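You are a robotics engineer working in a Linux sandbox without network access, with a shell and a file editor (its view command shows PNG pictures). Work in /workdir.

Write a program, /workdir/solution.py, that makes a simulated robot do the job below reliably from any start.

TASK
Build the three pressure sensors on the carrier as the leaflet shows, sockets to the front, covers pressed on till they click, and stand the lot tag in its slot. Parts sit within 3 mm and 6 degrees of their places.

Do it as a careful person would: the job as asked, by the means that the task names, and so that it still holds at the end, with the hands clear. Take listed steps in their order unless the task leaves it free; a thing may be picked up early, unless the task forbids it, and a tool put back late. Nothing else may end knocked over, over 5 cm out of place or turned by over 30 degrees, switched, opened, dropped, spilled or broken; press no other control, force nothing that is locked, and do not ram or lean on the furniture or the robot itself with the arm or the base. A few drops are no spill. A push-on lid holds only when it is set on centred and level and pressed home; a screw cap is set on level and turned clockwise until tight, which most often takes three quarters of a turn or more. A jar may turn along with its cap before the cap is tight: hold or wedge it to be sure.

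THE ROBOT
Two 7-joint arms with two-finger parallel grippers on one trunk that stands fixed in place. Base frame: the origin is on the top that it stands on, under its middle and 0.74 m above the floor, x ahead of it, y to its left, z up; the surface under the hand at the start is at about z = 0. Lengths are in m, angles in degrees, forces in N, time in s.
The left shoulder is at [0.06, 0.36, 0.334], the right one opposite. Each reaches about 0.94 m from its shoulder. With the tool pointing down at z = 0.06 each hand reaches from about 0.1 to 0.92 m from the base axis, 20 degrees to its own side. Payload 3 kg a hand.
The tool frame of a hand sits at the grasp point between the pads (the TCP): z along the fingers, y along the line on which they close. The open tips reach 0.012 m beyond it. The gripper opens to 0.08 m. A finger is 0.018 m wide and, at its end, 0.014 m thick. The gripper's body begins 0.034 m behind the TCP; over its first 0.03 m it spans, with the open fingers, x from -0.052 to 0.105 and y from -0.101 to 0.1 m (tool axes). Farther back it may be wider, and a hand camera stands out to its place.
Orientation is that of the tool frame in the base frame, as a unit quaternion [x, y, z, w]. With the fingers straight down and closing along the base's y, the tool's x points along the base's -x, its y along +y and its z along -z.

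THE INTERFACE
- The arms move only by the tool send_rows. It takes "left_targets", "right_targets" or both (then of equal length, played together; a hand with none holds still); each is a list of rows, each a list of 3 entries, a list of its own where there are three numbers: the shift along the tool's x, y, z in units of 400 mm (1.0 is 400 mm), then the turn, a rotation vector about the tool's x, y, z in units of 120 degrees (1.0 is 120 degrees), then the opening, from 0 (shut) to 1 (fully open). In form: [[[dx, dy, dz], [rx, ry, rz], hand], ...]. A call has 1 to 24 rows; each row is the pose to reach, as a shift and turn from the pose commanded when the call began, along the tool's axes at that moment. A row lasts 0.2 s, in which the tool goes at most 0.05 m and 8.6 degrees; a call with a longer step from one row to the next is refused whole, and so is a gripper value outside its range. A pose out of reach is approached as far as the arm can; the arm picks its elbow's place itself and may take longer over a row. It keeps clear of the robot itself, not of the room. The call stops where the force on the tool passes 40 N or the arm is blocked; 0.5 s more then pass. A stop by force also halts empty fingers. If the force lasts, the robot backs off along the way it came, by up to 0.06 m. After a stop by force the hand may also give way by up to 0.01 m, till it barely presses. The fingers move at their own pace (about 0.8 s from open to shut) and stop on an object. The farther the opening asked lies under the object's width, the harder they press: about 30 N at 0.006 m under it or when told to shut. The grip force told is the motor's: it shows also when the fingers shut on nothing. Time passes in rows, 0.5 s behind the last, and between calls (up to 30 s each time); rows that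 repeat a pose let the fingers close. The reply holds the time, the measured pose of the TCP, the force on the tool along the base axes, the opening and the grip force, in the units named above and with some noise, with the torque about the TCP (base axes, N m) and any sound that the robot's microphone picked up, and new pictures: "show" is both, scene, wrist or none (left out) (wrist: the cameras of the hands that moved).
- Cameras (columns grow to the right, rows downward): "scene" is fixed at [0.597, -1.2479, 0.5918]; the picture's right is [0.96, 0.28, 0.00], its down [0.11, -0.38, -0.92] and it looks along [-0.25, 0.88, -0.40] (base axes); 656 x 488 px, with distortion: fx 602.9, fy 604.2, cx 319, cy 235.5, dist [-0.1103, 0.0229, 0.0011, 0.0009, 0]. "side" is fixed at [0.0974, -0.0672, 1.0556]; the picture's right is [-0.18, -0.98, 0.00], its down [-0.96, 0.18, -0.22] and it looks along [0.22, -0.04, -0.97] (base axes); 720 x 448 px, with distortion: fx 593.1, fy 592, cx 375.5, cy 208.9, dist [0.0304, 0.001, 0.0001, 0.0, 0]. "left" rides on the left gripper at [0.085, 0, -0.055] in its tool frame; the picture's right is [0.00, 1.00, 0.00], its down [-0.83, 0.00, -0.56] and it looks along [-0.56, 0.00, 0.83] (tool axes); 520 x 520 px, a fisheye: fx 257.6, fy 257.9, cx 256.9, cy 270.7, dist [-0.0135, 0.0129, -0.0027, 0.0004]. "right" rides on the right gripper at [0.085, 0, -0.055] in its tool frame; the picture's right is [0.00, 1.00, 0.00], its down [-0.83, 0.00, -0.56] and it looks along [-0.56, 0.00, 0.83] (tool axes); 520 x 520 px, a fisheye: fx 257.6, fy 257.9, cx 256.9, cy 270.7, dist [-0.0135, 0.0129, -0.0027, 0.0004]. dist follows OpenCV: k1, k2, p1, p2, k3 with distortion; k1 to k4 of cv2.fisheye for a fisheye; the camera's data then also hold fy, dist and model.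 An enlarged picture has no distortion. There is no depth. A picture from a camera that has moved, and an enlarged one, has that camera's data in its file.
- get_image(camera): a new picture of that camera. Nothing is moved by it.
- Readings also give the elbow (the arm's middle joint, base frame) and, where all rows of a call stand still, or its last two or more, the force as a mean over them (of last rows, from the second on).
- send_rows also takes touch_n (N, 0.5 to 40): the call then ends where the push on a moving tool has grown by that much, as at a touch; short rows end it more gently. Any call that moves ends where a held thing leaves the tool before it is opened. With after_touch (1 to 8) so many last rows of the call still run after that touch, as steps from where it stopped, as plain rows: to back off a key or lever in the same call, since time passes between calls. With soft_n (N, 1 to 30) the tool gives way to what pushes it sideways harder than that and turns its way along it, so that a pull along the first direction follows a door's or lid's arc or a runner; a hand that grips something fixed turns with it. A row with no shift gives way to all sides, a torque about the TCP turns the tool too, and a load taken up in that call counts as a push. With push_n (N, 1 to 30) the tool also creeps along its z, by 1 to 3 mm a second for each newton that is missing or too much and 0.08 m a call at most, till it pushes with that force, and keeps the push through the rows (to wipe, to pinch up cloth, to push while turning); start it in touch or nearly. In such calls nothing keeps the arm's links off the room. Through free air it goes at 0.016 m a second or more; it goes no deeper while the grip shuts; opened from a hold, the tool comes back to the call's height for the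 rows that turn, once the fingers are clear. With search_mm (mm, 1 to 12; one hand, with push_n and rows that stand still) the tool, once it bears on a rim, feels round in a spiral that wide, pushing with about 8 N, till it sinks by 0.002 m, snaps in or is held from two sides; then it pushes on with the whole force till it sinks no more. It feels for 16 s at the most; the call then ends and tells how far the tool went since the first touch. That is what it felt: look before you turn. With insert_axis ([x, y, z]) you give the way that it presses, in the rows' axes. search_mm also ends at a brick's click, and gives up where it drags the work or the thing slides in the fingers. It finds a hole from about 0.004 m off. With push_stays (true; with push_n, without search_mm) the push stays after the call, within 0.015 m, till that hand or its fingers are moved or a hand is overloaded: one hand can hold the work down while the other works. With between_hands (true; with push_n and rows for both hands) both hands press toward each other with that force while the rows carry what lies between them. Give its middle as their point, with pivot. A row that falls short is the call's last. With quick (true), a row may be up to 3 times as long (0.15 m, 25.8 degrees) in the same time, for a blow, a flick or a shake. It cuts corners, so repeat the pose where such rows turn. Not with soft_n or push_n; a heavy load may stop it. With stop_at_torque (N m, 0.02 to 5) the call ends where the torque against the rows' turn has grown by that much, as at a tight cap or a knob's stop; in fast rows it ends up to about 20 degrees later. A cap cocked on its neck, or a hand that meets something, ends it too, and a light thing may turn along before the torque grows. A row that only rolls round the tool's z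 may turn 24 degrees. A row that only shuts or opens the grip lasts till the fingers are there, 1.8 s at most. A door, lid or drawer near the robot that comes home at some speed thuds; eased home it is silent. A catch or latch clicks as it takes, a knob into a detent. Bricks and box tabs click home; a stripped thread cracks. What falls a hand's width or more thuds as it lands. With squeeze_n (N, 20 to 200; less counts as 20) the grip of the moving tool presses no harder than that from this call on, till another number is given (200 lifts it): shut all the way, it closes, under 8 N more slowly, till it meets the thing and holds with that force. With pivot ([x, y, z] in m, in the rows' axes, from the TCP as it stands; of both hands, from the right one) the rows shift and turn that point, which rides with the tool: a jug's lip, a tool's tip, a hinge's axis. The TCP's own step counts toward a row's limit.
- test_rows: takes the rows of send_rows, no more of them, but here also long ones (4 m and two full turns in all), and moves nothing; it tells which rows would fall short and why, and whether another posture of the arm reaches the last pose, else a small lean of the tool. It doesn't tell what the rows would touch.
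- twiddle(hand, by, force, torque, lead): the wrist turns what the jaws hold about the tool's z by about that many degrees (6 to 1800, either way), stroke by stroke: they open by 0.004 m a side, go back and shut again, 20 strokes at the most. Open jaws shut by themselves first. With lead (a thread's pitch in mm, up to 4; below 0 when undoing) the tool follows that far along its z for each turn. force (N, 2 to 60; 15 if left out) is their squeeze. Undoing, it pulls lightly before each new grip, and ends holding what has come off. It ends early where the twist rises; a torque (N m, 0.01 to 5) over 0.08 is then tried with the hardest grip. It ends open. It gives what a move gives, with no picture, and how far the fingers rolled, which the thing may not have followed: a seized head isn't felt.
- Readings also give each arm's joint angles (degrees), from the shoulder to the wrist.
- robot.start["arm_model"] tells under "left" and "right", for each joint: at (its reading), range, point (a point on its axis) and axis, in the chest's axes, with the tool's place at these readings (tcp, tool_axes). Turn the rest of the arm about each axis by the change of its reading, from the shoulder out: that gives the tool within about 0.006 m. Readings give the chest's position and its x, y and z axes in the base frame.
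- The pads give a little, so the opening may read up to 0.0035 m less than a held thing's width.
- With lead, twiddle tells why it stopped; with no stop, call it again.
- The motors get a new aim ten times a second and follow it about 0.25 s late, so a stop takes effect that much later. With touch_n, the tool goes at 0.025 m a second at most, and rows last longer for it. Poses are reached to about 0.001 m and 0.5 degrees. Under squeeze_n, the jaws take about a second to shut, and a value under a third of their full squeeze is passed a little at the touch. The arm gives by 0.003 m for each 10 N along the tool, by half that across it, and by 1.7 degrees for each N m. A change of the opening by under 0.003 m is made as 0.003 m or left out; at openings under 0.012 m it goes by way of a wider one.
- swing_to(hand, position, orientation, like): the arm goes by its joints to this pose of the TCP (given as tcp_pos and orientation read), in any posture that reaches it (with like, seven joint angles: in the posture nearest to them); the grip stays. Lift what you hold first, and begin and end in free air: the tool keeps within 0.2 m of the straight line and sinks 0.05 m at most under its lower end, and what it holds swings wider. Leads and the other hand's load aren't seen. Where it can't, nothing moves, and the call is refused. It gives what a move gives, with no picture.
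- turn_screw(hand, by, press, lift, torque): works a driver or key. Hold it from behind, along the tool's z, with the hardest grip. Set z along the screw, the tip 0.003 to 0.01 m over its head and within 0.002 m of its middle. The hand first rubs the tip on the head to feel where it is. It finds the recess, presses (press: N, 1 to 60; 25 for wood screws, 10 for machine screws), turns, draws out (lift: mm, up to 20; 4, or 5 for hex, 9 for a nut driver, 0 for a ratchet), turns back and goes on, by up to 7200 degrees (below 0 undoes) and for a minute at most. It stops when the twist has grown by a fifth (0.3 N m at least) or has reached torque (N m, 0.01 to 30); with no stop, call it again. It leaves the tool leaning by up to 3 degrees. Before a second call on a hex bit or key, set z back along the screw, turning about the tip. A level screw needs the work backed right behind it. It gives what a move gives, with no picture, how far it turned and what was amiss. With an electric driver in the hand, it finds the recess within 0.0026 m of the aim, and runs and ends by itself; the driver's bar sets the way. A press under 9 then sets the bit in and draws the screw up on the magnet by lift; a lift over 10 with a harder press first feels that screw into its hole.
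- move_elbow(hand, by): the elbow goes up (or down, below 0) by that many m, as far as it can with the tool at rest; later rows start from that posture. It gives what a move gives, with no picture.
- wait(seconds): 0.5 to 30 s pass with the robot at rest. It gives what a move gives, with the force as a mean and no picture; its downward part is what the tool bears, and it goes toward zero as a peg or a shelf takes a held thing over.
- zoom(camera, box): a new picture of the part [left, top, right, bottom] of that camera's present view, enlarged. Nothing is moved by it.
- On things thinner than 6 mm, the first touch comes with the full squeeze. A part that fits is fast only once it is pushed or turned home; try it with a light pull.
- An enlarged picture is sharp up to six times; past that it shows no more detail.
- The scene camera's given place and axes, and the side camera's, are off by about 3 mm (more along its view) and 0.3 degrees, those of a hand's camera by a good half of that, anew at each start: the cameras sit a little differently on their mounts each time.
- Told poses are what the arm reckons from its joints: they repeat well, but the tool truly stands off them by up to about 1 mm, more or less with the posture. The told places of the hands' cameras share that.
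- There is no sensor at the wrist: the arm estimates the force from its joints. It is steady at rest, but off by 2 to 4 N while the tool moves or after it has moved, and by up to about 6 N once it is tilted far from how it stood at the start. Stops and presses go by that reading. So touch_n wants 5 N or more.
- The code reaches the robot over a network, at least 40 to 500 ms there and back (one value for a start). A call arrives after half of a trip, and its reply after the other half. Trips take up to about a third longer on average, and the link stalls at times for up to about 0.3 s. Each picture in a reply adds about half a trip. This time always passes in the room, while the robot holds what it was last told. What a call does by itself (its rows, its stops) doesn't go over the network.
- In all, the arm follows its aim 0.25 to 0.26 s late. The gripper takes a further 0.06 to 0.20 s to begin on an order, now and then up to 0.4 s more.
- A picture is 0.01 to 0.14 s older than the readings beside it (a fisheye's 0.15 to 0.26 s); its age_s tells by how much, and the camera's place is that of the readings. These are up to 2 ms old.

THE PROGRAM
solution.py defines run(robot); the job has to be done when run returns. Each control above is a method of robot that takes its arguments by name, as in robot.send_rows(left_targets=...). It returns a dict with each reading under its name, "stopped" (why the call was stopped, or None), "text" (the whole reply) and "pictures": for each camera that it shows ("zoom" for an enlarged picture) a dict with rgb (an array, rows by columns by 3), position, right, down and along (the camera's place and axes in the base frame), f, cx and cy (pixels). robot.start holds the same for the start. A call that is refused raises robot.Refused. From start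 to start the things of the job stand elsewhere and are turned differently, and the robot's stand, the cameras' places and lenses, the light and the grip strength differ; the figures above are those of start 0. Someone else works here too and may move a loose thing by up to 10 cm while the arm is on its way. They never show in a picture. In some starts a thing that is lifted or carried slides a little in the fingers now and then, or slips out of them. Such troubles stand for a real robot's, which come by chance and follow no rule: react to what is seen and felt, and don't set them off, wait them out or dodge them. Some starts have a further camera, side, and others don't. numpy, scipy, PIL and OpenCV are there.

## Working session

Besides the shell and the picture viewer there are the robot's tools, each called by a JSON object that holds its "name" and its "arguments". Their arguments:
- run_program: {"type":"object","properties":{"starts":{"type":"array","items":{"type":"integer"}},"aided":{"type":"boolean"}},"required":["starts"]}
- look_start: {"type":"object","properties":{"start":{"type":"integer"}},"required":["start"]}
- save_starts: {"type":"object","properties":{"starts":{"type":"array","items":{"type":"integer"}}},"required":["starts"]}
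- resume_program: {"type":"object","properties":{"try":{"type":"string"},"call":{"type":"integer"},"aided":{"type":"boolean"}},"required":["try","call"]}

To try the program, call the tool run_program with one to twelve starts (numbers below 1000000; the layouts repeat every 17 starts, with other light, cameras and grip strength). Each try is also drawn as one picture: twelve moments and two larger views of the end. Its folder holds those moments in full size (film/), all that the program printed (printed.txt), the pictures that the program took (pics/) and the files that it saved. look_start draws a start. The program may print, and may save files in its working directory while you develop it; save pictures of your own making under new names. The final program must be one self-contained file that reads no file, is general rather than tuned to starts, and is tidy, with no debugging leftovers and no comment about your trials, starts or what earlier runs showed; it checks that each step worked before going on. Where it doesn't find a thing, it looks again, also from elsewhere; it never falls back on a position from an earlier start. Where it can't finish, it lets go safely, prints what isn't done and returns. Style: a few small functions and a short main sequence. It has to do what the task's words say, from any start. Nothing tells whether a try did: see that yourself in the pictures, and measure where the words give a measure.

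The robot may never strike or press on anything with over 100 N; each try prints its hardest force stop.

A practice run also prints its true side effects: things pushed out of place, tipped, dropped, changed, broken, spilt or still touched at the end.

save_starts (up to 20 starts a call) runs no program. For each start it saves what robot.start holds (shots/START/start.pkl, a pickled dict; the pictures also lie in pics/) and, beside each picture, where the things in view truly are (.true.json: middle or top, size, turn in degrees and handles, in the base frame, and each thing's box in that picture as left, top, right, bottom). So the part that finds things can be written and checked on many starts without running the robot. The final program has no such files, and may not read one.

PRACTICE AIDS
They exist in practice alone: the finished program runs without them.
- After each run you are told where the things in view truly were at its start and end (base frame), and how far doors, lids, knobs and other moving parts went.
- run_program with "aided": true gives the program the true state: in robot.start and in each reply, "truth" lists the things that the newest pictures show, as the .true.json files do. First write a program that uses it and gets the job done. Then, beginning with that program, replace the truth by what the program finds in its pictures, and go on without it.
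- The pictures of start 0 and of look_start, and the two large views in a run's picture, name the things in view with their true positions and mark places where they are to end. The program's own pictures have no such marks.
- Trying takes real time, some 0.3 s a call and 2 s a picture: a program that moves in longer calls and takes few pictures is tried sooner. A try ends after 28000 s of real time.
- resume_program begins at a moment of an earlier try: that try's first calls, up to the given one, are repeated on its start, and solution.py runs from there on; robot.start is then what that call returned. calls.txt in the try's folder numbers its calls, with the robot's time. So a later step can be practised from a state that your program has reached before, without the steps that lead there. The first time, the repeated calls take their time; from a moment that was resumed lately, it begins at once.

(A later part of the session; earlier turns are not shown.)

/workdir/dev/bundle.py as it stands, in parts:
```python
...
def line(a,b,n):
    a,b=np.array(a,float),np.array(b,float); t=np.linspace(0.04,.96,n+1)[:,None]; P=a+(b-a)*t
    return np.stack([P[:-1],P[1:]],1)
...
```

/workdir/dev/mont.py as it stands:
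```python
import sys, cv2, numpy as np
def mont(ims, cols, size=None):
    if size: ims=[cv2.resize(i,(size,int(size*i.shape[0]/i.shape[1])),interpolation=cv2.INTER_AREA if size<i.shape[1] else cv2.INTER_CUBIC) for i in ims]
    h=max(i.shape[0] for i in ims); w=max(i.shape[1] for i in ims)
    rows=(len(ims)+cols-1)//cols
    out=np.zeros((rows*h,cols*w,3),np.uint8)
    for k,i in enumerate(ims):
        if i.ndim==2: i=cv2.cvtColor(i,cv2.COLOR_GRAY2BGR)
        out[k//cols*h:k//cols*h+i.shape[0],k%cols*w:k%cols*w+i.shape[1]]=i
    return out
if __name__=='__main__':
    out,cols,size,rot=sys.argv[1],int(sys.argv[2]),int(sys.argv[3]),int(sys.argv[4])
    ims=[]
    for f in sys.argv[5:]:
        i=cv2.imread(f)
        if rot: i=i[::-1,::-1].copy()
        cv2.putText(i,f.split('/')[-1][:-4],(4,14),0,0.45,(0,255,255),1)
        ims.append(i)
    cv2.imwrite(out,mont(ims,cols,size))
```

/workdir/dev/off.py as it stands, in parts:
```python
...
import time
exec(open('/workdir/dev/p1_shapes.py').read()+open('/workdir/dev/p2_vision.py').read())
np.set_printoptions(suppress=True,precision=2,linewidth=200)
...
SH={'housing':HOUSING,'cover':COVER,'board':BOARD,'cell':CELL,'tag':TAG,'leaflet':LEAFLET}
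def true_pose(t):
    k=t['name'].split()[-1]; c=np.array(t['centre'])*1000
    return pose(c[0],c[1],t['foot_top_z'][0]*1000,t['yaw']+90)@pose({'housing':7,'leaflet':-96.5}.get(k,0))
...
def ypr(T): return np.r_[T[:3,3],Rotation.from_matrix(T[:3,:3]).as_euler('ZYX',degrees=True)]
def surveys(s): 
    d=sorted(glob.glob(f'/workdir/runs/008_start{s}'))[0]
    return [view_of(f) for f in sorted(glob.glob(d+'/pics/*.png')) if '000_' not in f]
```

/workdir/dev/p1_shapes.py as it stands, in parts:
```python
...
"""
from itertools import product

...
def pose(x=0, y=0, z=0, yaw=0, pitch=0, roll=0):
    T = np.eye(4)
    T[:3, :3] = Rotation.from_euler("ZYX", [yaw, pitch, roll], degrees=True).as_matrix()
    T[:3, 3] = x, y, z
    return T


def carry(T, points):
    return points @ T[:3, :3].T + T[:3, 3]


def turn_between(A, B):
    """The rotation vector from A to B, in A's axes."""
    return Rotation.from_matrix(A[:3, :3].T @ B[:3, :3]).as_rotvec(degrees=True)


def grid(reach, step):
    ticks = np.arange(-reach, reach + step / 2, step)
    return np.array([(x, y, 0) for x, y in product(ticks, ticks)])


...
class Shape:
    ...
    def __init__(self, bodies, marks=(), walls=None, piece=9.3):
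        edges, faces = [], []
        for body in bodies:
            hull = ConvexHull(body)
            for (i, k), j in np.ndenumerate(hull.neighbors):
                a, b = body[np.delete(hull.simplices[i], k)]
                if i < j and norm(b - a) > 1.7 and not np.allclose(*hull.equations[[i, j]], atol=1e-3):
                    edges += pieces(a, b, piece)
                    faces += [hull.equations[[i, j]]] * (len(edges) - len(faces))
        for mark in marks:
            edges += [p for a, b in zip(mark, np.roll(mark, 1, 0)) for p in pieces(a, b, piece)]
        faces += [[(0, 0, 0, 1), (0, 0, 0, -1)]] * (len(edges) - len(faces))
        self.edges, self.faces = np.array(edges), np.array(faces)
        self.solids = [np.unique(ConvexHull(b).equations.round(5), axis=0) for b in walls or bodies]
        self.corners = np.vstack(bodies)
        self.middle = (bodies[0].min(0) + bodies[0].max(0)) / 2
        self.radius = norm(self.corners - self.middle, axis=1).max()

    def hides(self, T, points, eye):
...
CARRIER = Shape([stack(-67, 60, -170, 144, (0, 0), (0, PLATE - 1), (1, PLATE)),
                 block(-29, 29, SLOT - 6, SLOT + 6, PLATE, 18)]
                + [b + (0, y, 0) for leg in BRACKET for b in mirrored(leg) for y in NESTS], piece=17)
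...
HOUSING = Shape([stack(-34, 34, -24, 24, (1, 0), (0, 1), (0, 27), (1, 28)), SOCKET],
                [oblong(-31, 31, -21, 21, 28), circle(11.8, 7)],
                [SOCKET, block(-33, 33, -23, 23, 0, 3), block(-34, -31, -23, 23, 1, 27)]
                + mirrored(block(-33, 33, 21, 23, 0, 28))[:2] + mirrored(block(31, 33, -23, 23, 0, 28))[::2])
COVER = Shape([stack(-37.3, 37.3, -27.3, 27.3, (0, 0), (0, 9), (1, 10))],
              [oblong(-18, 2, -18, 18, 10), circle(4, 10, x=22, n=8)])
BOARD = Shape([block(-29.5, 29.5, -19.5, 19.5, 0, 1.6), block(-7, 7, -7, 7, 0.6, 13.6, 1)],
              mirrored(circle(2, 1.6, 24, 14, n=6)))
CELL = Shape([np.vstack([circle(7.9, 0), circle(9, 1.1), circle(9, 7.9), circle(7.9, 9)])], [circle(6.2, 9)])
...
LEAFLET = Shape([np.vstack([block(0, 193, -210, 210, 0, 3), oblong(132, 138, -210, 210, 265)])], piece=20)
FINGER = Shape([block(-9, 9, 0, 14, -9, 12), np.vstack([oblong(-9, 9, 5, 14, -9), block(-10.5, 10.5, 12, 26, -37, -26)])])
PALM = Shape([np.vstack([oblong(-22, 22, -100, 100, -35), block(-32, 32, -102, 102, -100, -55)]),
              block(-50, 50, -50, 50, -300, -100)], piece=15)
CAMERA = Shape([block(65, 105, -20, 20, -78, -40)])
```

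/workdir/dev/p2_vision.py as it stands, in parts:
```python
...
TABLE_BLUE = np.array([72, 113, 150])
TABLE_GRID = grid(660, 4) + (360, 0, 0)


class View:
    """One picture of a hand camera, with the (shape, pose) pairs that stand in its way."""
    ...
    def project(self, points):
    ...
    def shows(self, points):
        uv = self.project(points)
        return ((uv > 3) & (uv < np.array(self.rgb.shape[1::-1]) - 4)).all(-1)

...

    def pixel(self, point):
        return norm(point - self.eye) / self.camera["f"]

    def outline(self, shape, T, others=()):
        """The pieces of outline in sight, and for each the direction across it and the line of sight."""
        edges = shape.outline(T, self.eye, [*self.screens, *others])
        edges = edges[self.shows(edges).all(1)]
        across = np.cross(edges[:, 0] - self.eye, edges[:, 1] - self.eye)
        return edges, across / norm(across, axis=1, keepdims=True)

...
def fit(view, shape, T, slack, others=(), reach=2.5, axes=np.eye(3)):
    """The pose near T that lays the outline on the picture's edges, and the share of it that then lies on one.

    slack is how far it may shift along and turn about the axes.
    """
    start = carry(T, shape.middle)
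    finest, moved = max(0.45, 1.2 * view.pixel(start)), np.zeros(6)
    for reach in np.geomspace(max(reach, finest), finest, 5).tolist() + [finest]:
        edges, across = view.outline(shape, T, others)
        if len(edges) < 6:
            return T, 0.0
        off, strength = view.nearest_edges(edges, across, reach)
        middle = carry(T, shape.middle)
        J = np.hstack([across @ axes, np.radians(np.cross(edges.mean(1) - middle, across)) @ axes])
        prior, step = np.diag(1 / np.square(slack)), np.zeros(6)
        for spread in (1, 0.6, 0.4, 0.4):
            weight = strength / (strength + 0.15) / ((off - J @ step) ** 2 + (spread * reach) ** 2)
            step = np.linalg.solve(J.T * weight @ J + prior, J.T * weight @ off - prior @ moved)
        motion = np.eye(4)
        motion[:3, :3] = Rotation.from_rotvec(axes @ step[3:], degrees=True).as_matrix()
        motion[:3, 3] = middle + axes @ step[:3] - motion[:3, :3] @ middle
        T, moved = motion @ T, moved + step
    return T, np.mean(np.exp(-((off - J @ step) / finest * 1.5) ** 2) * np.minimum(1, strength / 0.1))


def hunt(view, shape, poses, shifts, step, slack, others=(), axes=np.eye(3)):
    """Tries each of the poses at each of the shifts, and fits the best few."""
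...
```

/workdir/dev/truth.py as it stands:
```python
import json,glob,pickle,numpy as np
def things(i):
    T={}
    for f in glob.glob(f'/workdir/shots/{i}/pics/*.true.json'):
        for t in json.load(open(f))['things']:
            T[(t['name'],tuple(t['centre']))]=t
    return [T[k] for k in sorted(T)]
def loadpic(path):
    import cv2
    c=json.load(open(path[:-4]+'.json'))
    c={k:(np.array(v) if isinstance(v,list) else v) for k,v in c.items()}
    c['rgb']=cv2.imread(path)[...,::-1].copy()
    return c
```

View /workdir/v/a.png

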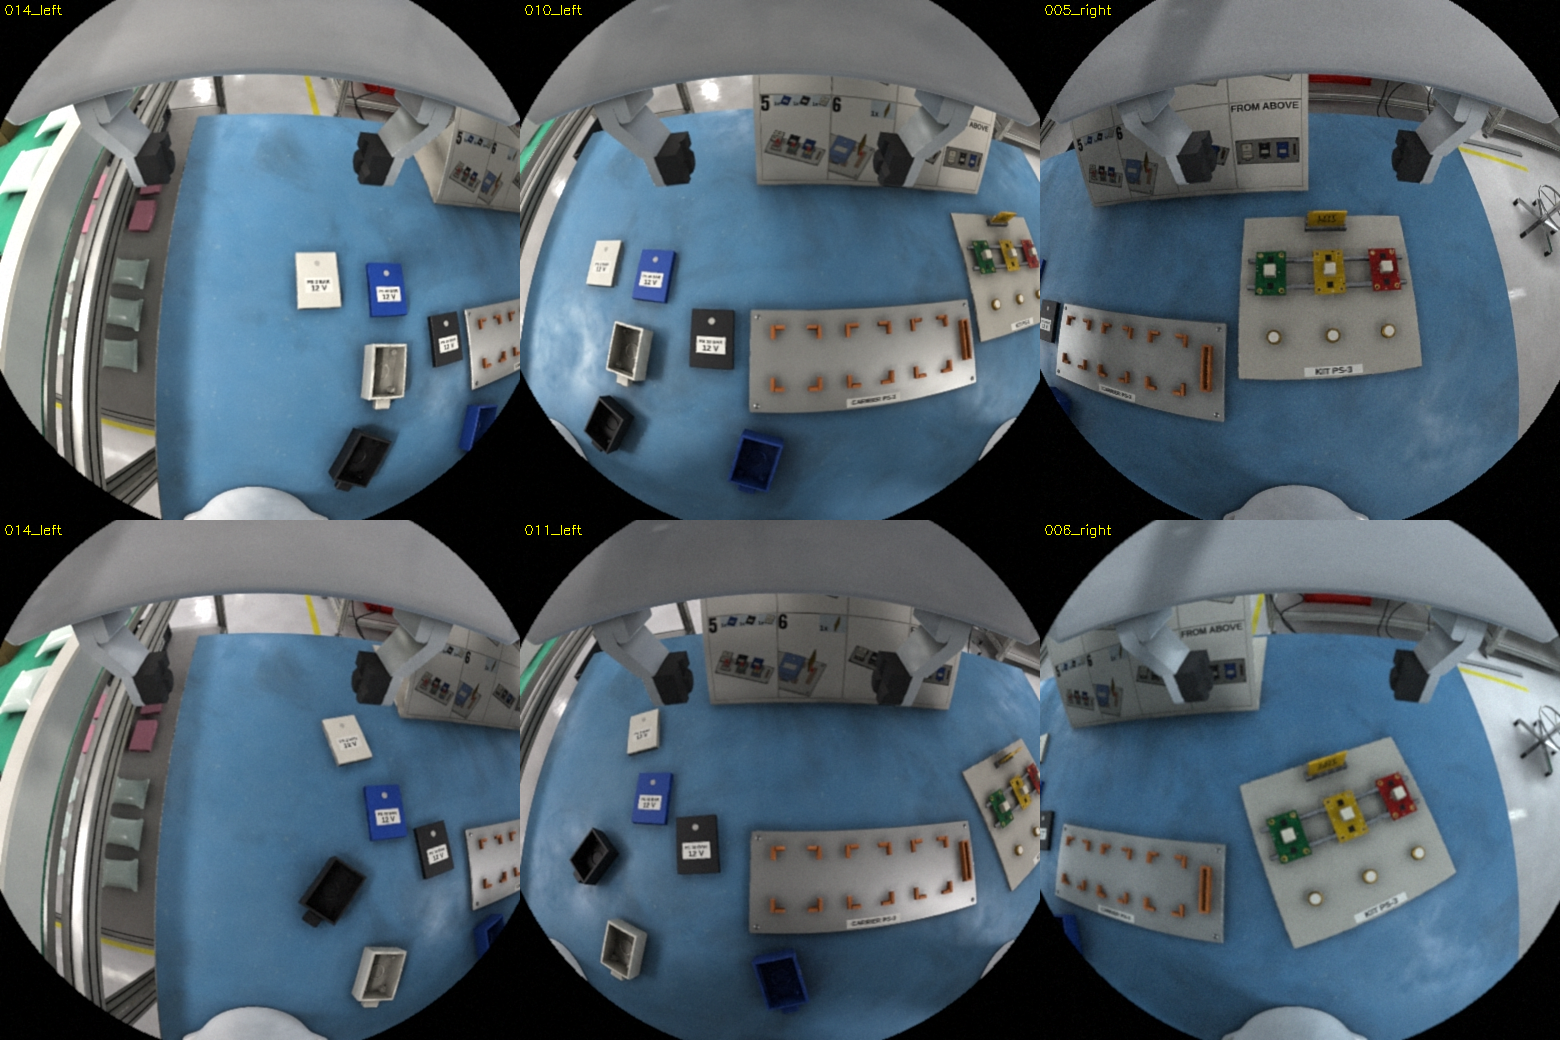

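```bash
cd /workdir; python3 - <<'E'
import re
s=open('dev/p1_shapes.py').read()
s=s.replace("""        self.radius = norm(self.corners - self.middle, axis=1).max()
""","""        self.size = np.ptp(bodies[0], axis=0)
        rim = self.edges[self.faces[:, 0, :3].any(1)].mean(1)
        self.skin = self.middle + 0.85 * (rim[(abs(rim - self.middle) <= self.size / 2 + 0.1).all(1)] - self.middle)
""")
open('dev/p1_shapes.py','w').write(s)
s=open('dev/p2_vision.py').read()
s=s.replace("""TABLE_GRID = grid(660, 4) + (360, 0, 0)
""","""CELL_SIZE = 4
TABLE_GRID = grid(660, CELL_SIZE).reshape(331, 331, 3) + (360, 0, 0)
PAINTS = {  # ranges of hue, saturation and value, in the light in which the table is TABLE_BLUE
    "white": ((-60, 300), (0, 0.2), (75, 999)), "black": ((-60, 300), (0, 0.45), (0, 85)),
    "blue": ((216, 250), (0.55, 1), (0, 999)), "red": ((-30, 14), (0.45, 1), (0, 999)),
    "green": ((85, 175), (0.3, 1), (0, 999)), "yellow": ((34, 65), (0.4, 1), (0, 999)),
    "brass": ((25, 65), (0.2, 1), (0, 999)), "orange": ((12, 33), (0.45, 1), (0, 999)),
    "table": ((195, 216), (0.25, 0.8), (60, 999))}
""")
s=s.replace("""    def pixel(self""","""    @cached_property
    def gains(self):
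        near = TABLE_GRID[norm(TABLE_GRID[..., :2] - self.eye[:2], axis=2) < 250]
        colours = self.colours(near[self.shows(near)])
        blueness = (colours[:, 2] - colours[:, 0]) / (colours.sum(1) + 30)
        low, high = np.percentile(blueness, [60, 90])
        return TABLE_BLUE / np.median(colours[(blueness >= low) & (blueness <= high)], 0)

    def painted(self, points, paint):
        rgb = (self.colours(points) * self.gains).astype(np.float32).reshape(len(points), -1, 3)
        hsv = cv2.cvtColor(rgb, cv2.COLOR_RGB2HSV).reshape(points.shape)
        hsv[..., 0] = (hsv[..., 0] + 60) % 360 - 60
        low, high = np.array(PAINTS[paint]).T
        return ((hsv >= low) & (hsv <= high)).all(-1) & self.shows(points)

    def patches(self, paint, size, height):
        \"\"\"The middles of the patches of this paint and about this size, the clearest first.\"\"\"
        points = TABLE_GRID + (0, 0, height)
        mask = self.painted(points, paint).astype(np.float32)
        inner, outer = (cv2.GaussianBlur(mask, (0, 0), share * size / CELL_SIZE) for share in (0.35, 0.7))
        score = inner - outer
        peaks = (score == cv2.dilate(score, np.ones((7, 7)))) & (score > 0.03)
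        return points[peaks][np.argsort(-score[peaks])]

    def pixel(self""")
open('dev/p2_vision.py','w').write(s)
s=open('dev/p1_shapes.py').read()
s=s.replace("from itertools import product","from functools import cached_property\nfrom itertools import product")
open('dev/p1_shapes.py','w').write(s)
E
cat > dev/t2.py <<'E'
from off import *
import collections
D=collections.defaultdict(list)
t0=time.time()
for s in range(17,26):
    V=surveys(s)
    for t in things(s%17):
        k=t['name'].split()[-1]
        if k in ('holder','leaflet'): continue
        paint={'cell':'brass','tag':'yellow'}.get(k,t['name'].split()[0])
        T=true_pose(t); v=min(V,key=lambda v:abs(v.eye[1]-T[1,3])); sh=SH[k]
        mid=carry(T,sh.middle)
        P=v.patches(paint,np.median(sh.size),mid[2]); d=norm(P-mid,axis=1); i=d.argmin()
        T2,q=hunt(v,sh,[pose(*P[i,:2],T[2,3],yaw) for yaw in (range(-84,90,8) if k!='cell' else [0])],grid(15,2.5),2.5,(10,10,2,.1,.1,10))
        share=v.painted(carry(T2,sh.skin),paint).mean()
        e=ypr(T2)-ypr(T)
        D[t['name']].append([i,d[i],q,share,norm(e[:2]),abs(e[3])*(k!='cell'),len(P)])
print(time.time()-t0)
for k,a in D.items():
    a=np.array(a); print(f'{k:22} rank',a[:,0].max(),'of',a[:,6].max(),'d',a[:,1].max().round(),'q',np.sort(a[:,2])[[0,1,len(a)//2]],'share',np.sort(a[:,3])[[0,len(a)//2]],'err',np.sort(a[:,4])[-2:],np.sort(a[:,5])[-2:])
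E
cd dev; python3 t2.py
```

```text
11.749784231185913
black sensor cover     rank 9.0 of 33.0 d 18.0 q [0.87 0.91 0.94] share [0.94 0.97] err [2.5  4.89] [0.41 0.47]
black sensor housing   rank 0.0 of 51.0 d 7.0 q [0.56 0.63 0.7 ] share [1. 1.] err [3.08 4.66] [0.54 0.73]
blue sensor cover      rank 1.0 of 5.0 d 22.0 q [0.37 0.82 0.88] share [0.7  0.99] err [6.04 7.95] [ 0.63 19.38]
blue sensor housing    rank 0.0 of 8.0 d 8.0 q [0.65 0.67 0.75] share [1. 1.] err [2.79 4.53] [0.82 0.88]
green sensor board     rank 1.0 of 2.0 d 13.0 q [0.64 0.67 0.68] share [0.56 0.59] err [2.25 2.65] [1.02 1.33]
lot tag                rank 3.0 of 5.0 d 6.0 q [0.56 0.57 0.61] share [0.19 0.57] err [4.74 7.66] [8.51 9.44]
pressure cell          rank 17.0 of 24.0 d 11.0 q [0.54 0.55 0.75] share [0.45 0.66] err [3.35 3.5 ] [0. 0.]
red sensor board       rank 2.0 of 5.0 d 13.0 q [0.6  0.63 0.7 ] share [0.47 0.55] err [2.31 3.42] [1.08 1.37]
white sensor cover     rank 0.0 of 50.0 d 3.0 q [0.5  0.57 0.67] share [1. 1.] err [4.33 5.71] [0.43 1.15]
white sensor housing   rank 3.0 of 64.0 d 15.0 q [0.72 0.75 0.77] share [0.71 0.76] err [3.13 4.49] [0.49 0.78]
yellow sensor board    rank 1.0 of 7.0 d 14.0 q [0.79 0.85 0.9 ] share [0.75 0.75] err [2.61 2.82] [0.37 0.4 ]
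```

```bash
cd /workdir; python3 - <<'E'
s=open('dev/p2_vision.py').read()
s=s.replace("""        mask = self.painted(points, paint).astype(np.float32)
""","""        mask = (self.painted(points, paint) & WORKSPACE).astype(np.float32)
        mask = cv2.morphologyEx(mask, cv2.MORPH_CLOSE, np.ones([int(0.25 * size / CELL_SIZE) * 2 + 1] * 2))
""")
s=s.replace("""PAINTS = {""","""BASES = {"left": np.array([60, 360]), "right": np.array([60, -360])}
WORKSPACE = (abs(TABLE_GRID - (360, 0, 0)) < (320, 640, 1)).all(2) & (norm(abs(TABLE_GRID[..., :2]) - BASES["left"], axis=2) > 100)
PAINTS = {""")
open('dev/p2_vision.py','w').write(s)
E
cat > dev/t3.py <<'E'
from off import *
def find_carrier(view):
    spot=view.patches('orange',250,12)[0]
    return hunt(view,CARRIER,[pose(*spot[:2],0,yaw)@pose(y=45) for yaw in range(-20,21,2)],grid(42,3),3,(10,10,1,.1,.1,5))
def find_leaflet(views):
    best=[]
    for v in views:
        for y in range(-300,301,75):
            T,q=hunt(v,LEAFLET,[pose(x,y,0,yaw) for x in (470,545) for yaw in range(-12,13,3)],grid(40,5),5,(20,20,1,.1,.1,5))
            n=sum(len(w.outline(LEAFLET,T)[0])*fit(w,LEAFLET,T,(2,2,1,.1,.1,1))[1] for w in views)
            best.append((n,T))
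    best.sort(key=lambda b:-b[0]); return best
for s in range(17,26):
    V=surveys(s); t0=time.time()
    T,q=find_carrier(V[1]); t1=time.time()
    lf=true_pose([t for t in things(s%17) if t['name']=='leaflet'][0])
    B=find_leaflet(V)
    print(s,ypr(T)[:4].round(1),round(q,2),round(t1-t0,1),'leaf',(ypr(B[0][1])-ypr(lf))[:4].round(),round(B[0][0]),[round(n) for n,T in B if norm(T[:3,3]-lf[:3,3])>20][:1],round(time.time()-t1,1))
E
cd dev; python3 t2.py; python3 t3.py
```

```text
11.926920413970947
black sensor cover     rank 1.0 of 19.0 d 4.0 q [0.87 0.91 0.94] share [0.94 0.97] err [2.49 4.9 ] [0.38 0.42]
black sensor housing   rank 2.0 of 30.0 d 8.0 q [0.56 0.63 0.7 ] share [1. 1.] err [3.08 4.67] [0.54 0.66]
blue sensor cover      rank 1.0 of 4.0 d 4.0 q [0.82 0.86 0.88] share [0.97 0.99] err [3.12 6.05] [0.55 0.64]
blue sensor housing    rank 1.0 of 5.0 d 9.0 q [0.65 0.67 0.75] share [1. 1.] err [2.79 4.53] [0.82 0.87]
green sensor board     rank 0.0 of 1.0 d 5.0 q [0.64 0.67 0.68] share [0.56 0.59] err [2.27 2.74] [1.01 1.33]
lot tag                rank 2.0 of 4.0 d 6.0 q [0.56 0.57 0.61] share [0.19 0.57] err [4.74 7.66] [8.51 9.44]
pressure cell          rank 10.0 of 24.0 d 9.0 q [0.53 0.55 0.75] share [0.45 0.66] err [3.34 3.49] [0. 0.]
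red sensor board       rank 0.0 of 1.0 d 5.0 q [0.6  0.63 0.69] share [0.47 0.55] err [2.31 3.43] [1.08 1.37]
white sensor cover     rank 1.0 of 26.0 d 3.0 q [0.5  0.57 0.67] share [1. 1.] err [4.33 5.71] [0.43 1.15]
white sensor housing   rank 1.0 of 31.0 d 8.0 q [0.72 0.75 0.77] share [0.71 0.76] err [3.13 4.49] [0.51 0.78]
yellow sensor board    rank 0.0 of 4.0 d 6.0 q [0.79 0.85 0.89] share [0.75 0.75] err [2.61 2.81] [0.36 0.41]
17 [ 284.4 -106.2   -0.2    0.1] 0.75 1.1 leaf [ 2. -1. -0.  0.] 81 [55] 2.8
18 [286.5  43.3  -2.1  -0. ] 0.78 1.2 leaf [ 3. -1.  0.  0.] 94 [63] 2.6
19 [282.4  -5.    0.1  -0.1] 0.73 1.2 leaf [-1. -2.  0. -0.] 84 [67] 2.9
20 [284.7  -6.2  -1.8  -0.1] 0.78 1.2 leaf [ 2. -2. -0.  0.] 87 [68] 2.6
21 [283.7  -5.8  -0.4  -0.3] 0.77 1.1 leaf [-1. -2.  0. -1.] 84 [65] 2.8
22 [ 284.9 -104.9   -0.8   -0. ] 0.73 1.1 leaf [ 5.  0.  0. -0.] 89 [63] 2.3
23 [285.3  -5.4  -1.7   0. ] 0.73 1.0 leaf [ 2. -1. -0.  0.] 89 [62] 2.5
24 [283.4  96.3  -1.6  -0. ] 0.75 1.0 leaf [ 0.  1. -0. -0.] 93 [61] 2.7
25 [280.5  -5.2  -2.2  -0.2] 0.73 1.1 leaf [-3. -1. -1.  0.] 92 [64] 2.5
```

```bash
cd /workdir; ls dev; sed -n 1,62p dev/p2_vision.py; python3 -c "
import pickle
s=pickle.load(open('shots/0/start.pkl','rb'))
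print(s.keys()); print({k:(v if k!='rgb' else v.shape) for k,v in s['pictures']['left'].items()}); print(s['arm_model']['left'])
"
```

```text
base.py
bundle.py
core0.py
e1.py
e2.py
e3.py
e4.py
e5.py
e6.py
e7.py
m2.py
m3.py
m4.py
meas.py
mont.py
off.py
p1_shapes.py
p2_vision.py
t1.py
t2.py
t3.py
truth.py


# ---------------------------------------------------------------- vision

TABLE_BLUE = np.array([72, 113, 150])
CELL_SIZE = 4
TABLE_GRID = grid(660, CELL_SIZE).reshape(331, 331, 3) + (360, 0, 0)
BASES = {"left": np.array([60, 360]), "right": np.array([60, -360])}
WORKSPACE = (abs(TABLE_GRID - (360, 0, 0)) < (320, 640, 1)).all(2) & (norm(abs(TABLE_GRID[..., :2]) - BASES["left"], axis=2) > 100)
PAINTS = {  # ranges of hue, saturation and value, in the light in which the table is TABLE_BLUE
    "white": ((-60, 300), (0, 0.2), (75, 999)), "black": ((-60, 300), (0, 0.45), (0, 85)),
    "blue": ((216, 250), (0.55, 1), (0, 999)), "red": ((-30, 14), (0.45, 1), (0, 999)),
    "green": ((85, 175), (0.3, 1), (0, 999)), "yellow": ((34, 65), (0.4, 1), (0, 999)),
    "brass": ((25, 65), (0.2, 1), (0, 999)), "orange": ((12, 33), (0.45, 1), (0, 999)),
    "table": ((195, 216), (0.25, 0.8), (60, 999))}


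class View:
    """One picture of a hand camera, with the (shape, pose) pairs that stand in its way."""

    def __init__(self, picture, offset, screens):
        self.camera, self.screens = picture, screens
        self.eye = 1000 * picture["position"] + offset
        self.axes = np.array([picture[k] for k in ("right", "down", "along")])
        self.rgb = cv2.GaussianBlur(picture["rgb"].astype(np.float32), (0, 0), 0.7)

    def project(self, points):
        c, p = self.camera, (points - self.eye) @ self.axes.T
        scale = 1 / np.maximum(p[..., 2], 1e-3)
        if c.get("model") == "fisheye":
            side = np.hypot(p[..., 0], p[..., 1]) + 1e-9
            angle = np.arctan2(side, p[..., 2])
            scale = np.where(angle < 1.08, angle * np.polyval([*c["dist"][::-1], 1], angle ** 2), 9) / side
        return p[..., :2] * scale[..., None] * (c["f"], c.get("fy", c["f"])) + (c["cx"], c["cy"])

    def shows(self, points):
        uv = self.project(points)
        return ((uv > 3) & (uv < np.array(self.rgb.shape[1::-1]) - 4)).all(-1)

    def colours(self, points):
        uv = self.project(points).astype(np.float32).reshape(len(points), -1, 2)
        return cv2.remap(self.rgb, uv, None, cv2.INTER_LINEAR, borderMode=cv2.BORDER_REPLICATE).reshape(points.shape)

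    @cached_property
    def gains(self):
        near = TABLE_GRID[norm(TABLE_GRID[..., :2] - self.eye[:2], axis=2) < 250]
        colours = self.colours(near[self.shows(near)])
        blueness = (colours[:, 2] - colours[:, 0]) / (colours.sum(1) + 30)
        low, high = np.percentile(blueness, [60, 90])
        return TABLE_BLUE / np.median(colours[(blueness >= low) & (blueness <= high)], 0)

    def painted(self, points, paint):
        rgb = (self.colours(points) * self.gains).astype(np.float32).reshape(len(points), -1, 3)
        hsv = cv2.cvtColor(rgb, cv2.COLOR_RGB2HSV).reshape(points.shape)
        hsv[..., 0] = (hsv[..., 0] + 60) % 360 - 60
        low, high = np.array(PAINTS[paint]).T
        return ((hsv >= low) & (hsv <= high)).all(-1) & self.shows(points)

    def patches(self, paint, size, height):
        """The middles of the patches of this paint and about this size, the clearest first."""
        points = TABLE_GRID + (0, 0, height)
        mask = (self.painted(points, paint) & WORKSPACE).astype(np.float32)
dict_keys(['stopped', 'text', 'time', 'left_tcp_pos', 'left_orientation', 'left_wrist_force', 'left_ft_torque', 'left_gripper_width', 'left_grasp_force', 'left_joint angles', 'left_elbow', 'right_tcp_pos', 'right_orientation', 'right_wrist_force', 'right_ft_torque', 'right_gripper_width', 'right_grasp_force', 'right_joint angles', 'right_elbow', 'chest position', 'chest axes', 'pictures', 'arm_model'])
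{'position': array([ 0.5333, -0.0409,  0.3968]), 'right': array([ 1.7e-03,  1.0e+00, -6.0e-04]), 'down': array([ 0.8261, -0.001 ,  0.5635]), 'along': array([ 0.5635, -0.0014, -0.8261]), 'f': 257.6, 'cx': 256.9, 'cy': 270.7, 'fy': 257.9, 'dist': array([-0.0135,  0.0129, -0.0027,  0.0004]), 'model': 'fisheye', 'age_s': 0.225, 'rgb': (520, 520, 3)}
{'at': [31.33, 24.95, 5.4, 82.69, -2.39, 72.4, 36.92], 'range': [[-164.0, 164.0], [-99.0, 99.0], [-164.0, 164.0], [6.0, 174.0], [-164.0, 164.0], [-33.0, 179.0], [-209.0, 119.0]], 'point': [[0.06, 0.36, 0.0], [0.06, 0.36, 0.0], [0.1739, 0.2907, 0.2865], [0.2334, 0.2454, 0.2519], [0.548, 0.0131, 0.2148], [0.548, 0.0131, 0.2148], [0.6184, -0.0399, 0.1079]], 'axis': [[0.0, 0.0, -1.0], [0.5199, 0.8542, 0.0], [-0.3603, 0.2193, -0.9067], [0.5905, 0.8061, -0.0397], [-0.7621, 0.5731, 0.3012], [0.6011, 0.7992, 0.0], [-0.001, 0.0008, 1.0]], 'slides': [False, False, False, False, False, False, False], 'tcp': [0.6185, -0.04, 0.0079], 'tool_axes': [[-1.0, 0.0004, -0.001], [0.0004, 1.0, -0.0008], [0.001, -0.0008, -1.0]]}
```

```bash
cd /workdir; cat > dev/p3_hand.py <<'E'


# ---------------------------------------------------------------- hands

DOWN = pose(pitch=180)
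LANE = 370  # at this x both hands can turn freely and travel sideways


def between(A, B, step):
    """Poses on the straight way from A to B, a row apart."""
    shift, turn = B[:3, 3] - A[:3, 3], turn_between(A, B)
    count = 1 + int(max(norm(shift) / step, norm(turn) / 7))
    return [pose(*shift * share) @ A @ turned(turn * share) for share in np.arange(1, count + 1) / count]


def hand_shapes(T, width):
    return [(PALM, T), (CAMERA, T), (FINGER, T @ pose(y=width / 2)), (FINGER, T @ pose(y=-width / 2, yaw=180))]


class Hand:
    def __init__(self, robot, side):
        self.robot, self.side, self.outward = robot, side, np.sign(BASES[side][1])
        self.read(robot.start)
        self.opening, self.camera_error = min(80, self.width), np.zeros(3)
        self.first_picture, self.first_pose = robot.start["pictures"][side], self.pose

    def read(self, reply):
        self.pose = pose(*1000 * np.array(reply[self.side + "_tcp_pos"]))
        self.pose[:3, :3] = Rotation.from_quat(reply[self.side + "_orientation"]).as_matrix()
        self.width = 1000 * reply[self.side + "_gripper_width"]
        self.force = np.array(reply[self.side + "_wrist_force"])
        self.stopped, self.text = reply["stopped"], reply["text"]

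    def rows(self, poses):
        return {self.side + "_targets": [[(carry(inv(self.pose), T[:3, 3]) / 400).tolist(),
                                          (turn_between(self.pose, T) / 120).tolist(), self.opening / 80] for T in poses]}

    def reaches(self, poses):
        return "every row is in reach" in self.robot.test_rows(**self.rows(poses))["text"]

    def move(self, *goals, step=35, **options):
        """Goes straight from pose to pose, and tells whether it got there."""
        path = [T for A, B in zip((self.pose, *goals), goals) for T in between(A, B, step)]
        for first in range(0, len(path), 24):
            poses = path[first:first + 24]
            self.read(self.robot.send_rows(**self.rows(poses), **options))
            if self.stopped or norm(self.pose[:3, 3] - poses[-1][:3, 3]) > 8 or norm(turn_between(self.pose, poses[-1])) > 1.5:
                return False
        return True

    def set_fingers(self, opening, **options):
        self.opening = min(80, opening)
        self.read(self.robot.send_rows(**self.rows([np.array(self.pose)]), **options))

    def rest(self):
        self.read(self.robot.wait(seconds=0.5))

    def look(self, at=None, radius=65):
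        """The camera's view; with a point given, an enlarged one of what lies round it."""
        self.rest()
        if at is None:
            picture = self.robot.get_image(camera=self.side)["pictures"][self.side]
        else:
            lens, at = View(self.first_picture, 0, []), carry(self.first_pose @ inv(self.pose), at)
            half = min(200, radius / lens.pixel(at))
            middle = lens.project(at).clip(half, len(lens.rgb) - half)
            box = np.hstack([middle - half, middle + half]).astype(int).tolist()
            picture = self.robot.zoom(camera=self.side, box=box)["pictures"]["zoom"]
        return View(picture, self.pose[:3, :3] @ self.camera_error, hand_shapes(self.pose, self.width))
E
python3 - <<'E'
s=open('/workdir/dev/p1_shapes.py').read()
s=s.replace('''def carry(T, points):''','''def turned(vector):
    T = np.eye(4)
    T[:3, :3] = Rotation.from_rotvec(vector, degrees=True).as_matrix()
    return T


def carry(T, points):''')
open('/workdir/dev/p1_shapes.py','w').write(s)
s=open('/workdir/dev/p2_vision.py').read()
s=s.replace('''        motion = np.eye(4)
        motion[:3, :3] = Rotation.from_rotvec(axes @ step[3:], degrees=True).as_matrix()
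        motion[:3, 3] = middle + axes @ step[:3] - motion[:3, :3] @ middle
        T, moved = motion @ T, moved + step
''','''        T = pose(*middle + axes @ step[:3]) @ turned(axes @ step[3:]) @ pose(*-middle) @ T
        moved += step
''')
open('/workdir/dev/p2_vision.py','w').write(s)
E
cat > dev/dbg0.py <<'E'


# ======== debug
np.set_printoptions(suppress=True,precision=1,linewidth=200)
def ypr(T): return np.r_[T[:3,3],Rotation.from_matrix(T[:3,:3]).as_euler('ZYX',degrees=True)].round(1)
def draw(view,items,name,scale=1.5,gain=1.2):
    im=cv2.resize((255*(view.camera['rgb'][...,::-1]/255.)**(1/gain)).astype(np.uint8),None,fx=scale,fy=scale,interpolation=cv2.INTER_CUBIC)
    for k,(sh,T) in enumerate(items):
        E=sh.outline(T,view.eye,view.screens+[i for i in items if i[1] is not T]); E=E[view.shows(E).all(1)]
        for a,b in ((view.project(E)+.5)*scale-.5)*16:
            cv2.line(im,tuple((a*.8+b*.2).astype(int)),tuple((a*.2+b*.8).astype(int)),[(0,255,0),(255,0,255),(0,255,255)][k%3],1,cv2.LINE_AA,4)
    cv2.imwrite(name+'.png',im[::-1,::-1])
E
cat > dev/e8.py <<'E'

def at_height(T,z): return pose(z=z-T[2,3])@T
def lane(T): return pose(LANE-T[0,3])@T
def travel(h,T):
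    z=max(h.pose[2,3],T[2,3])
    return h.move(at_height(h.pose,z),at_height(lane(h.pose),z),at_height(lane(T),z),at_height(T,z),T)
def calibrate(h,C):
    A,b=[],[]
    for yaw in (-90*h.outward,0):
        travel(h,C@pose(z=80,yaw=yaw)@DOWN); v=h.look()
        T,q=hunt(v,CARRIER,[C],grid(8,2),2,(5,5,5,.05,.05,2)); print('cal',ypr(T),round(q,2)); draw(v,[(CARRIER,T)],f'd_cal_{h.side}{abs(yaw)}')
        A.append(np.hstack([np.eye(3)[:,:2],-h.pose[:3,:3]])); b.append(T[:3,3])
    s=np.linalg.lstsq(np.vstack(A),np.hstack(b))[0]; h.camera_error=s[2:]; print(s)
    return pose(*(np.r_[s[:2],0]-T[:3,3]))@T
def say(h,w): print(w,ypr(h.pose@DOWN),'w',round(h.width,1),'F',h.force,h.stopped)
def pick(h,shape,T,G,width,name,margin=20):
    h.opening=min(80,width+margin)
    travel(h,pose(z=55)@T@G); v=h.look()
    T,q=hunt(v,shape,[T@pose(yaw=a) for a in (-5,0,5)],grid(10,2),2,(5,5,.3,.05,.05,5)); print(name,'seen',ypr(T),round(q,2),'free z',ypr(fit(v,shape,T,(5,5,8,.05,.05,5))[0])[2]); draw(v,[(shape,T)],'d_'+name+'_a')
    h.move(pose(z=55)@T@G,pose(z=25)@T@G); h.move(T@G,step=4,touch_n=8); say(h,'down')
    h.set_fingers(0); say(h,'shut'); held=inv(h.pose)@T
    h.move(pose(z=50-T[2,3])@h.pose); say(h,'up')
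    return held
def place(h,shape,held,host,H,seat,name,width,free=10,touch=8):
    goal=H@seat
    travel(h,at_height(goal,50)@inv(held)); say(h,'hover')
    v=h.look(carry(goal,np.array([0,0,25])))
    P,q=fit(v,shape,h.pose@held,(3,1,3,1,5,1),axes=h.pose[:3,:3]); print(name,'held',ypr(inv(h.pose@held)@P),round(q,2))
    H2,q=fit(v,host,H,(3,3,.3,.05,.05,1),[(shape,P)]); print('host',ypr(inv(H)@H2),round(q,2)); draw(v,[(shape,P),(host,H2)],'d_'+name+'_b')
    held=inv(h.pose)@P; goal=H2@seat; G=goal@inv(held)
    h.move(at_height(goal,50)@inv(held),pose(z=16)@G); say(h,'above')
    h.move(pose(z=-4)@G,step=1.5,touch_n=touch); say(h,'touch'); print('off',ypr(inv(goal)@h.pose@held))
    h.look(carry(goal,np.array([0,0,10])))
    h.set_fingers(width+free); say(h,'open'); h.move(pose(z=50)@h.pose)
    v=h.look(carry(goal,np.array([0,0,10])))
    P,q=fit(v,shape,goal,(3,3,3,3,3,3),[(host,H2)]); H3,q3=fit(v,host,H2,(3,3,.3,.05,.05,1),[(shape,P)]); print('after',ypr(inv(H3)@P),round(q,2),round(q3,2)); draw(v,[(shape,P),(host,H3)],'d_'+name+'_c')
    return P
def run(robot):
    L,R=Hand(robot,'left'),Hand(robot,'right')
    L.move(at_height(L.pose,350)); R.move(at_height(R.pose,350)); R.move(pose(330,-520,300)@DOWN)
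    L.move(lane(L.pose),pose(LANE,-100,200)@DOWN)
    C=calibrate(L,pose(285,-105))
    held=pick(L,HOUSING,pose(271,202,0,-7)@pose(7),pose(z=23)@DOWN,48,'housing')
    H=place(L,HOUSING,held,CARRIER,C,pose(0,90,8),'housing',48)
    travel(L,pose(330,520,250)@DOWN)
    C=calibrate(R,C); H=C@pose(0,90,8)
    held=pick(R,CELL,pose(329,-336,6),pose(z=16.3,yaw=90)@DOWN,18,'cell')
    place(R,CELL,held,HOUSING,H,pose(z=3),'cell',18,6)
    held=pick(R,BOARD,pose(413,-478,13),pose(z=16.5,yaw=90)@DOWN,14,'board')
    place(R,BOARD,held,HOUSING,H,pose(z=13),'board',14,6)
    travel(R,pose(330,-520,250)@DOWN)
    held=pick(L,COVER,pose(404,280,0),pose(z=14)@DOWN,54.6,'cover')
    P=place(L,COVER,held,HOUSING,H,pose(z=21),'cover',54.6)
    L.opening=0; L.move(P@pose(z=40)@DOWN); L.rest(); say(L,'pre')
    L.move(P@pose(z=14)@DOWN,step=1.5,touch_n=6); say(L,'t')
    for i in range(12):
        L.move(pose(z=-1)@L.pose); say(L,'p'); print([l for l in L.text.split('\n') if 'ound' in l or 'lick' in l])
        if abs(L.force[2])>32: break
    print(L.text)
    L.opening=80; L.move(pose(z=60)@L.pose); v=L.look(P[:3,3])
    P,q=fit(v,COVER,P,(3,3,3,3,3,3)); H3,q3=fit(v,HOUSING,H,(3,3,.3,.05,.05,1),[(COVER,P)]); print('after',ypr(inv(H3)@P),round(q,2),round(q3,2)); draw(v,[(COVER,P),(HOUSING,H3)],'d_cover_d')
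E
cat dev/p1_shapes.py dev/p2_vision.py dev/p3_hand.py dev/dbg0.py dev/e8.py > solution.py; python3 -c "import solution"
```

```text
(no output)
```

{"name": "run_program", "arguments": {"starts": [0]}}

```text
start 0: the program ran to its end; ended at 165 s after 111 calls; force stops 0; side effects: none; picture: runs/009_start0/film.png
truly, at the start (base frame, m): lot tag middle [0.478, -0.402, 0.027], turned -89.0 degrees; white sensor housing middle [0.271, 0.202, 0.014], turned -97.0 degrees; pressure cell middle [0.329, -0.336, 0.01], turned -89.0 degrees; red sensor board middle [0.413, -0.478, 0.02], turned -89.0 degrees; black sensor housing middle [0.161, 0.237, 0.014], turned -118.0 degrees; pressure cell middle [0.33, -0.406, 0.01], turned -89.0 degrees; green sensor board middle [0.409, -0.33, 0.02], turned -89.0 degrees; blue sensor housing middle [0.149, 0.034, 0.014], turned -105.0 degrees; pressure cell middle [0.332, -0.476, 0.01], turned -89.0 degrees; yellow sensor board middle [0.411, -0.404, 0.02], turned -89.0 degrees; white sensor cover middle [0.404, 0.28, 0.005], turned -90.0 degrees; black sensor cover middle [0.306, 0.088, 0.005], turned -89.0 degrees; blue sensor cover middle [0.388, 0.182, 0.005], turned -92.0 degrees; leaflet middle [0.638, -0.168, 0.133], turned -89.0 degrees; sensor parts holder middle [0.388, -0.404, 0.008], turned -89.0 degrees
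truly, at the end (base frame, m): lot tag middle [0.478, -0.402, 0.027], turned -89.0 degrees; white sensor housing middle [0.278, -0.014, 0.022], turned -90.0 degrees; pressure cell middle [0.285, -0.014, 0.016], turned -84.0 degrees; red sensor board middle [0.286, -0.015, 0.028], turned -91.0 degrees; black sensor housing middle [0.161, 0.237, 0.014], turned -118.0 degrees; pressure cell middle [0.33, -0.406, 0.01], turned -89.0 degrees; green sensor board middle [0.409, -0.33, 0.02], turned -89.0 degrees; blue sensor housing middle [0.149, 0.034, 0.014], turned -105.0 degrees; pressure cell middle [0.332, -0.476, 0.01], turned -89.0 degrees; yellow sensor board middle [0.411, -0.404, 0.02], turned -89.0 degrees; white sensor cover middle [0.285, -0.014, 0.034], turned -90.0 degrees; black sensor cover middle [0.306, 0.088, 0.005], turned -89.0 degrees; blue sensor cover middle [0.388, 0.182, 0.005], turned -92.0 degrees; sensor parts holder middle [0.388, -0.404, 0.008], turned -89.0 degrees; leaflet middle [0.638, -0.168, 0.133], turned -89.0 degrees
st [0. 0. 0. 0. 0. 0.] 0.0
above [284.8 -14.8  59.4   0.   -0.2  -0.2] w 55.5 F [0.9 1.2 0.2] None
touch [284.9 -14.7  49.7   0.   -0.2  -0.2] w 55.1 F [0.8 1.5 1. ] stopped in row 9 (left hand): the force on the tool changed by as much as was asked; the commanded pose now lies on the row's line, as far along as the tool got
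off [-0.  -0.1  6.2  0.  -0.2 -0. ]
open [285.1 -14.8  49.9   0.    0.5   0. ] w 65.4 F [ 1.   1.5 -0.4] None
after [ 0.  0. 21.  0.  0.  0.] 0.0 0.0
pre [285.3 -15.4  69.6   0.1  -0.2   0.1] w 0.0 F [-0.1  0.7  0. ] None
t [284.8 -15.2  53.    0.1  -0.2   0.1] w 0.0 F [-0.9  0.2  1.6] stopped in row 14 (left hand): the force on the tool changed by as much as was asked; the commanded pose now lies on the row's line, as far along as the tool got
p [284.9 -15.3  52.9   0.1  -0.2   0.1] w 0.0 F [-1.1  0.6  3.7] None
[]
p [284.9 -15.5  52.8   0.1  -0.2   0.1] w 0.0 F [-1.8  1.1  6.6] None
[]
p [285.  -15.4  52.7  -0.3  -0.1  -0.3] w 0.0 F [-1.6  0.4  9.9] None
[]
p [285.1 -15.7  52.6  -0.3  -0.1  -0.2] w 0.0 F [-2.6  2.5 12.5] None
[]
p [285.1 -15.7  52.5  -0.3  -0.1  -0.3] w 0.0 F [-2.6  1.5 14.9] None
[]
p [285.1 -15.6  52.4  -0.3  -0.1  -0.3] w 0.0 F [-3.   2.1 18. ] None
[]
p [285.1 -15.7  52.4  -0.3  -0.1  -0.3] w 0.0 F [-2.8  2.  17.9] None
[]
p [285.  -15.7  51.5  -0.5  -0.1  -0.2] w 0.0 F [-4.   2.8 19.3] None
[]
p [285.  -15.7  51.4  -0.5  -0.1  -0.3] w 0.0 F [-4.   2.8 21.7] None
[]
p [285.  -15.7  51.4  -0.5  -0.1  -0.3] w 0.0 F [-4.4  3.5 24.9] None
[]
p [285.  -15.7  51.3  -0.5  -0.2  -0.3] w 0.0 F [-5.   4.3 27.9] None
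[]
p [285.  -15.7  51.3  -0.5  -0.2  -0.3] w 0.0 F [-5.6  4.9 31.2] None
[]
time: 162.6
left_tcp_pos: [0.285, -0.0157, 0.0513]
left_orientation: [0.004, 1.0, -0.003, 0.002]
left_wrist_force: [-5.6, 4.9, 31.2]
left_ft_torque: [0.09, -0.22, 0.09]
left_gripper_width: 0.0
left_grasp_force: 23.7
left_joint angles: [20.4, 22.2, 31.7, 145.8, -38.3, 18.5, 86.4]
left_elbow: [0.2179, 0.2551, 0.5999]
right_tcp_pos: [0.3297, -0.5199, 0.2503]
right_orientation: [0.0, 1.0, -0.001, -0.002]
right_wrist_force: [1.7, 0.0, 0.3]
right_ft_torque: [-0.04, 0.17, 0.08]
right_gripper_width: 0.0201
right_grasp_force: 0.0
right_joint angles: [-57.6, -41.2, 29.7, 165.2, 23.4, 54.5, -48.4]
right_elbow: [0.012, -0.208, 0.6189]
left joints allow a turn about the tool's z of: [320.0, -110.0]
chest position: [-0.0002, 0.0002, 0.3339]
chest axes: [[1.0, 0.0, 0.0003], [0.0, 1.0, 0.0], [-0.0003, 0.0, 1.0]]
after [ 0.  0. 21.  0.  0.  0.] 0.0 0.0
```

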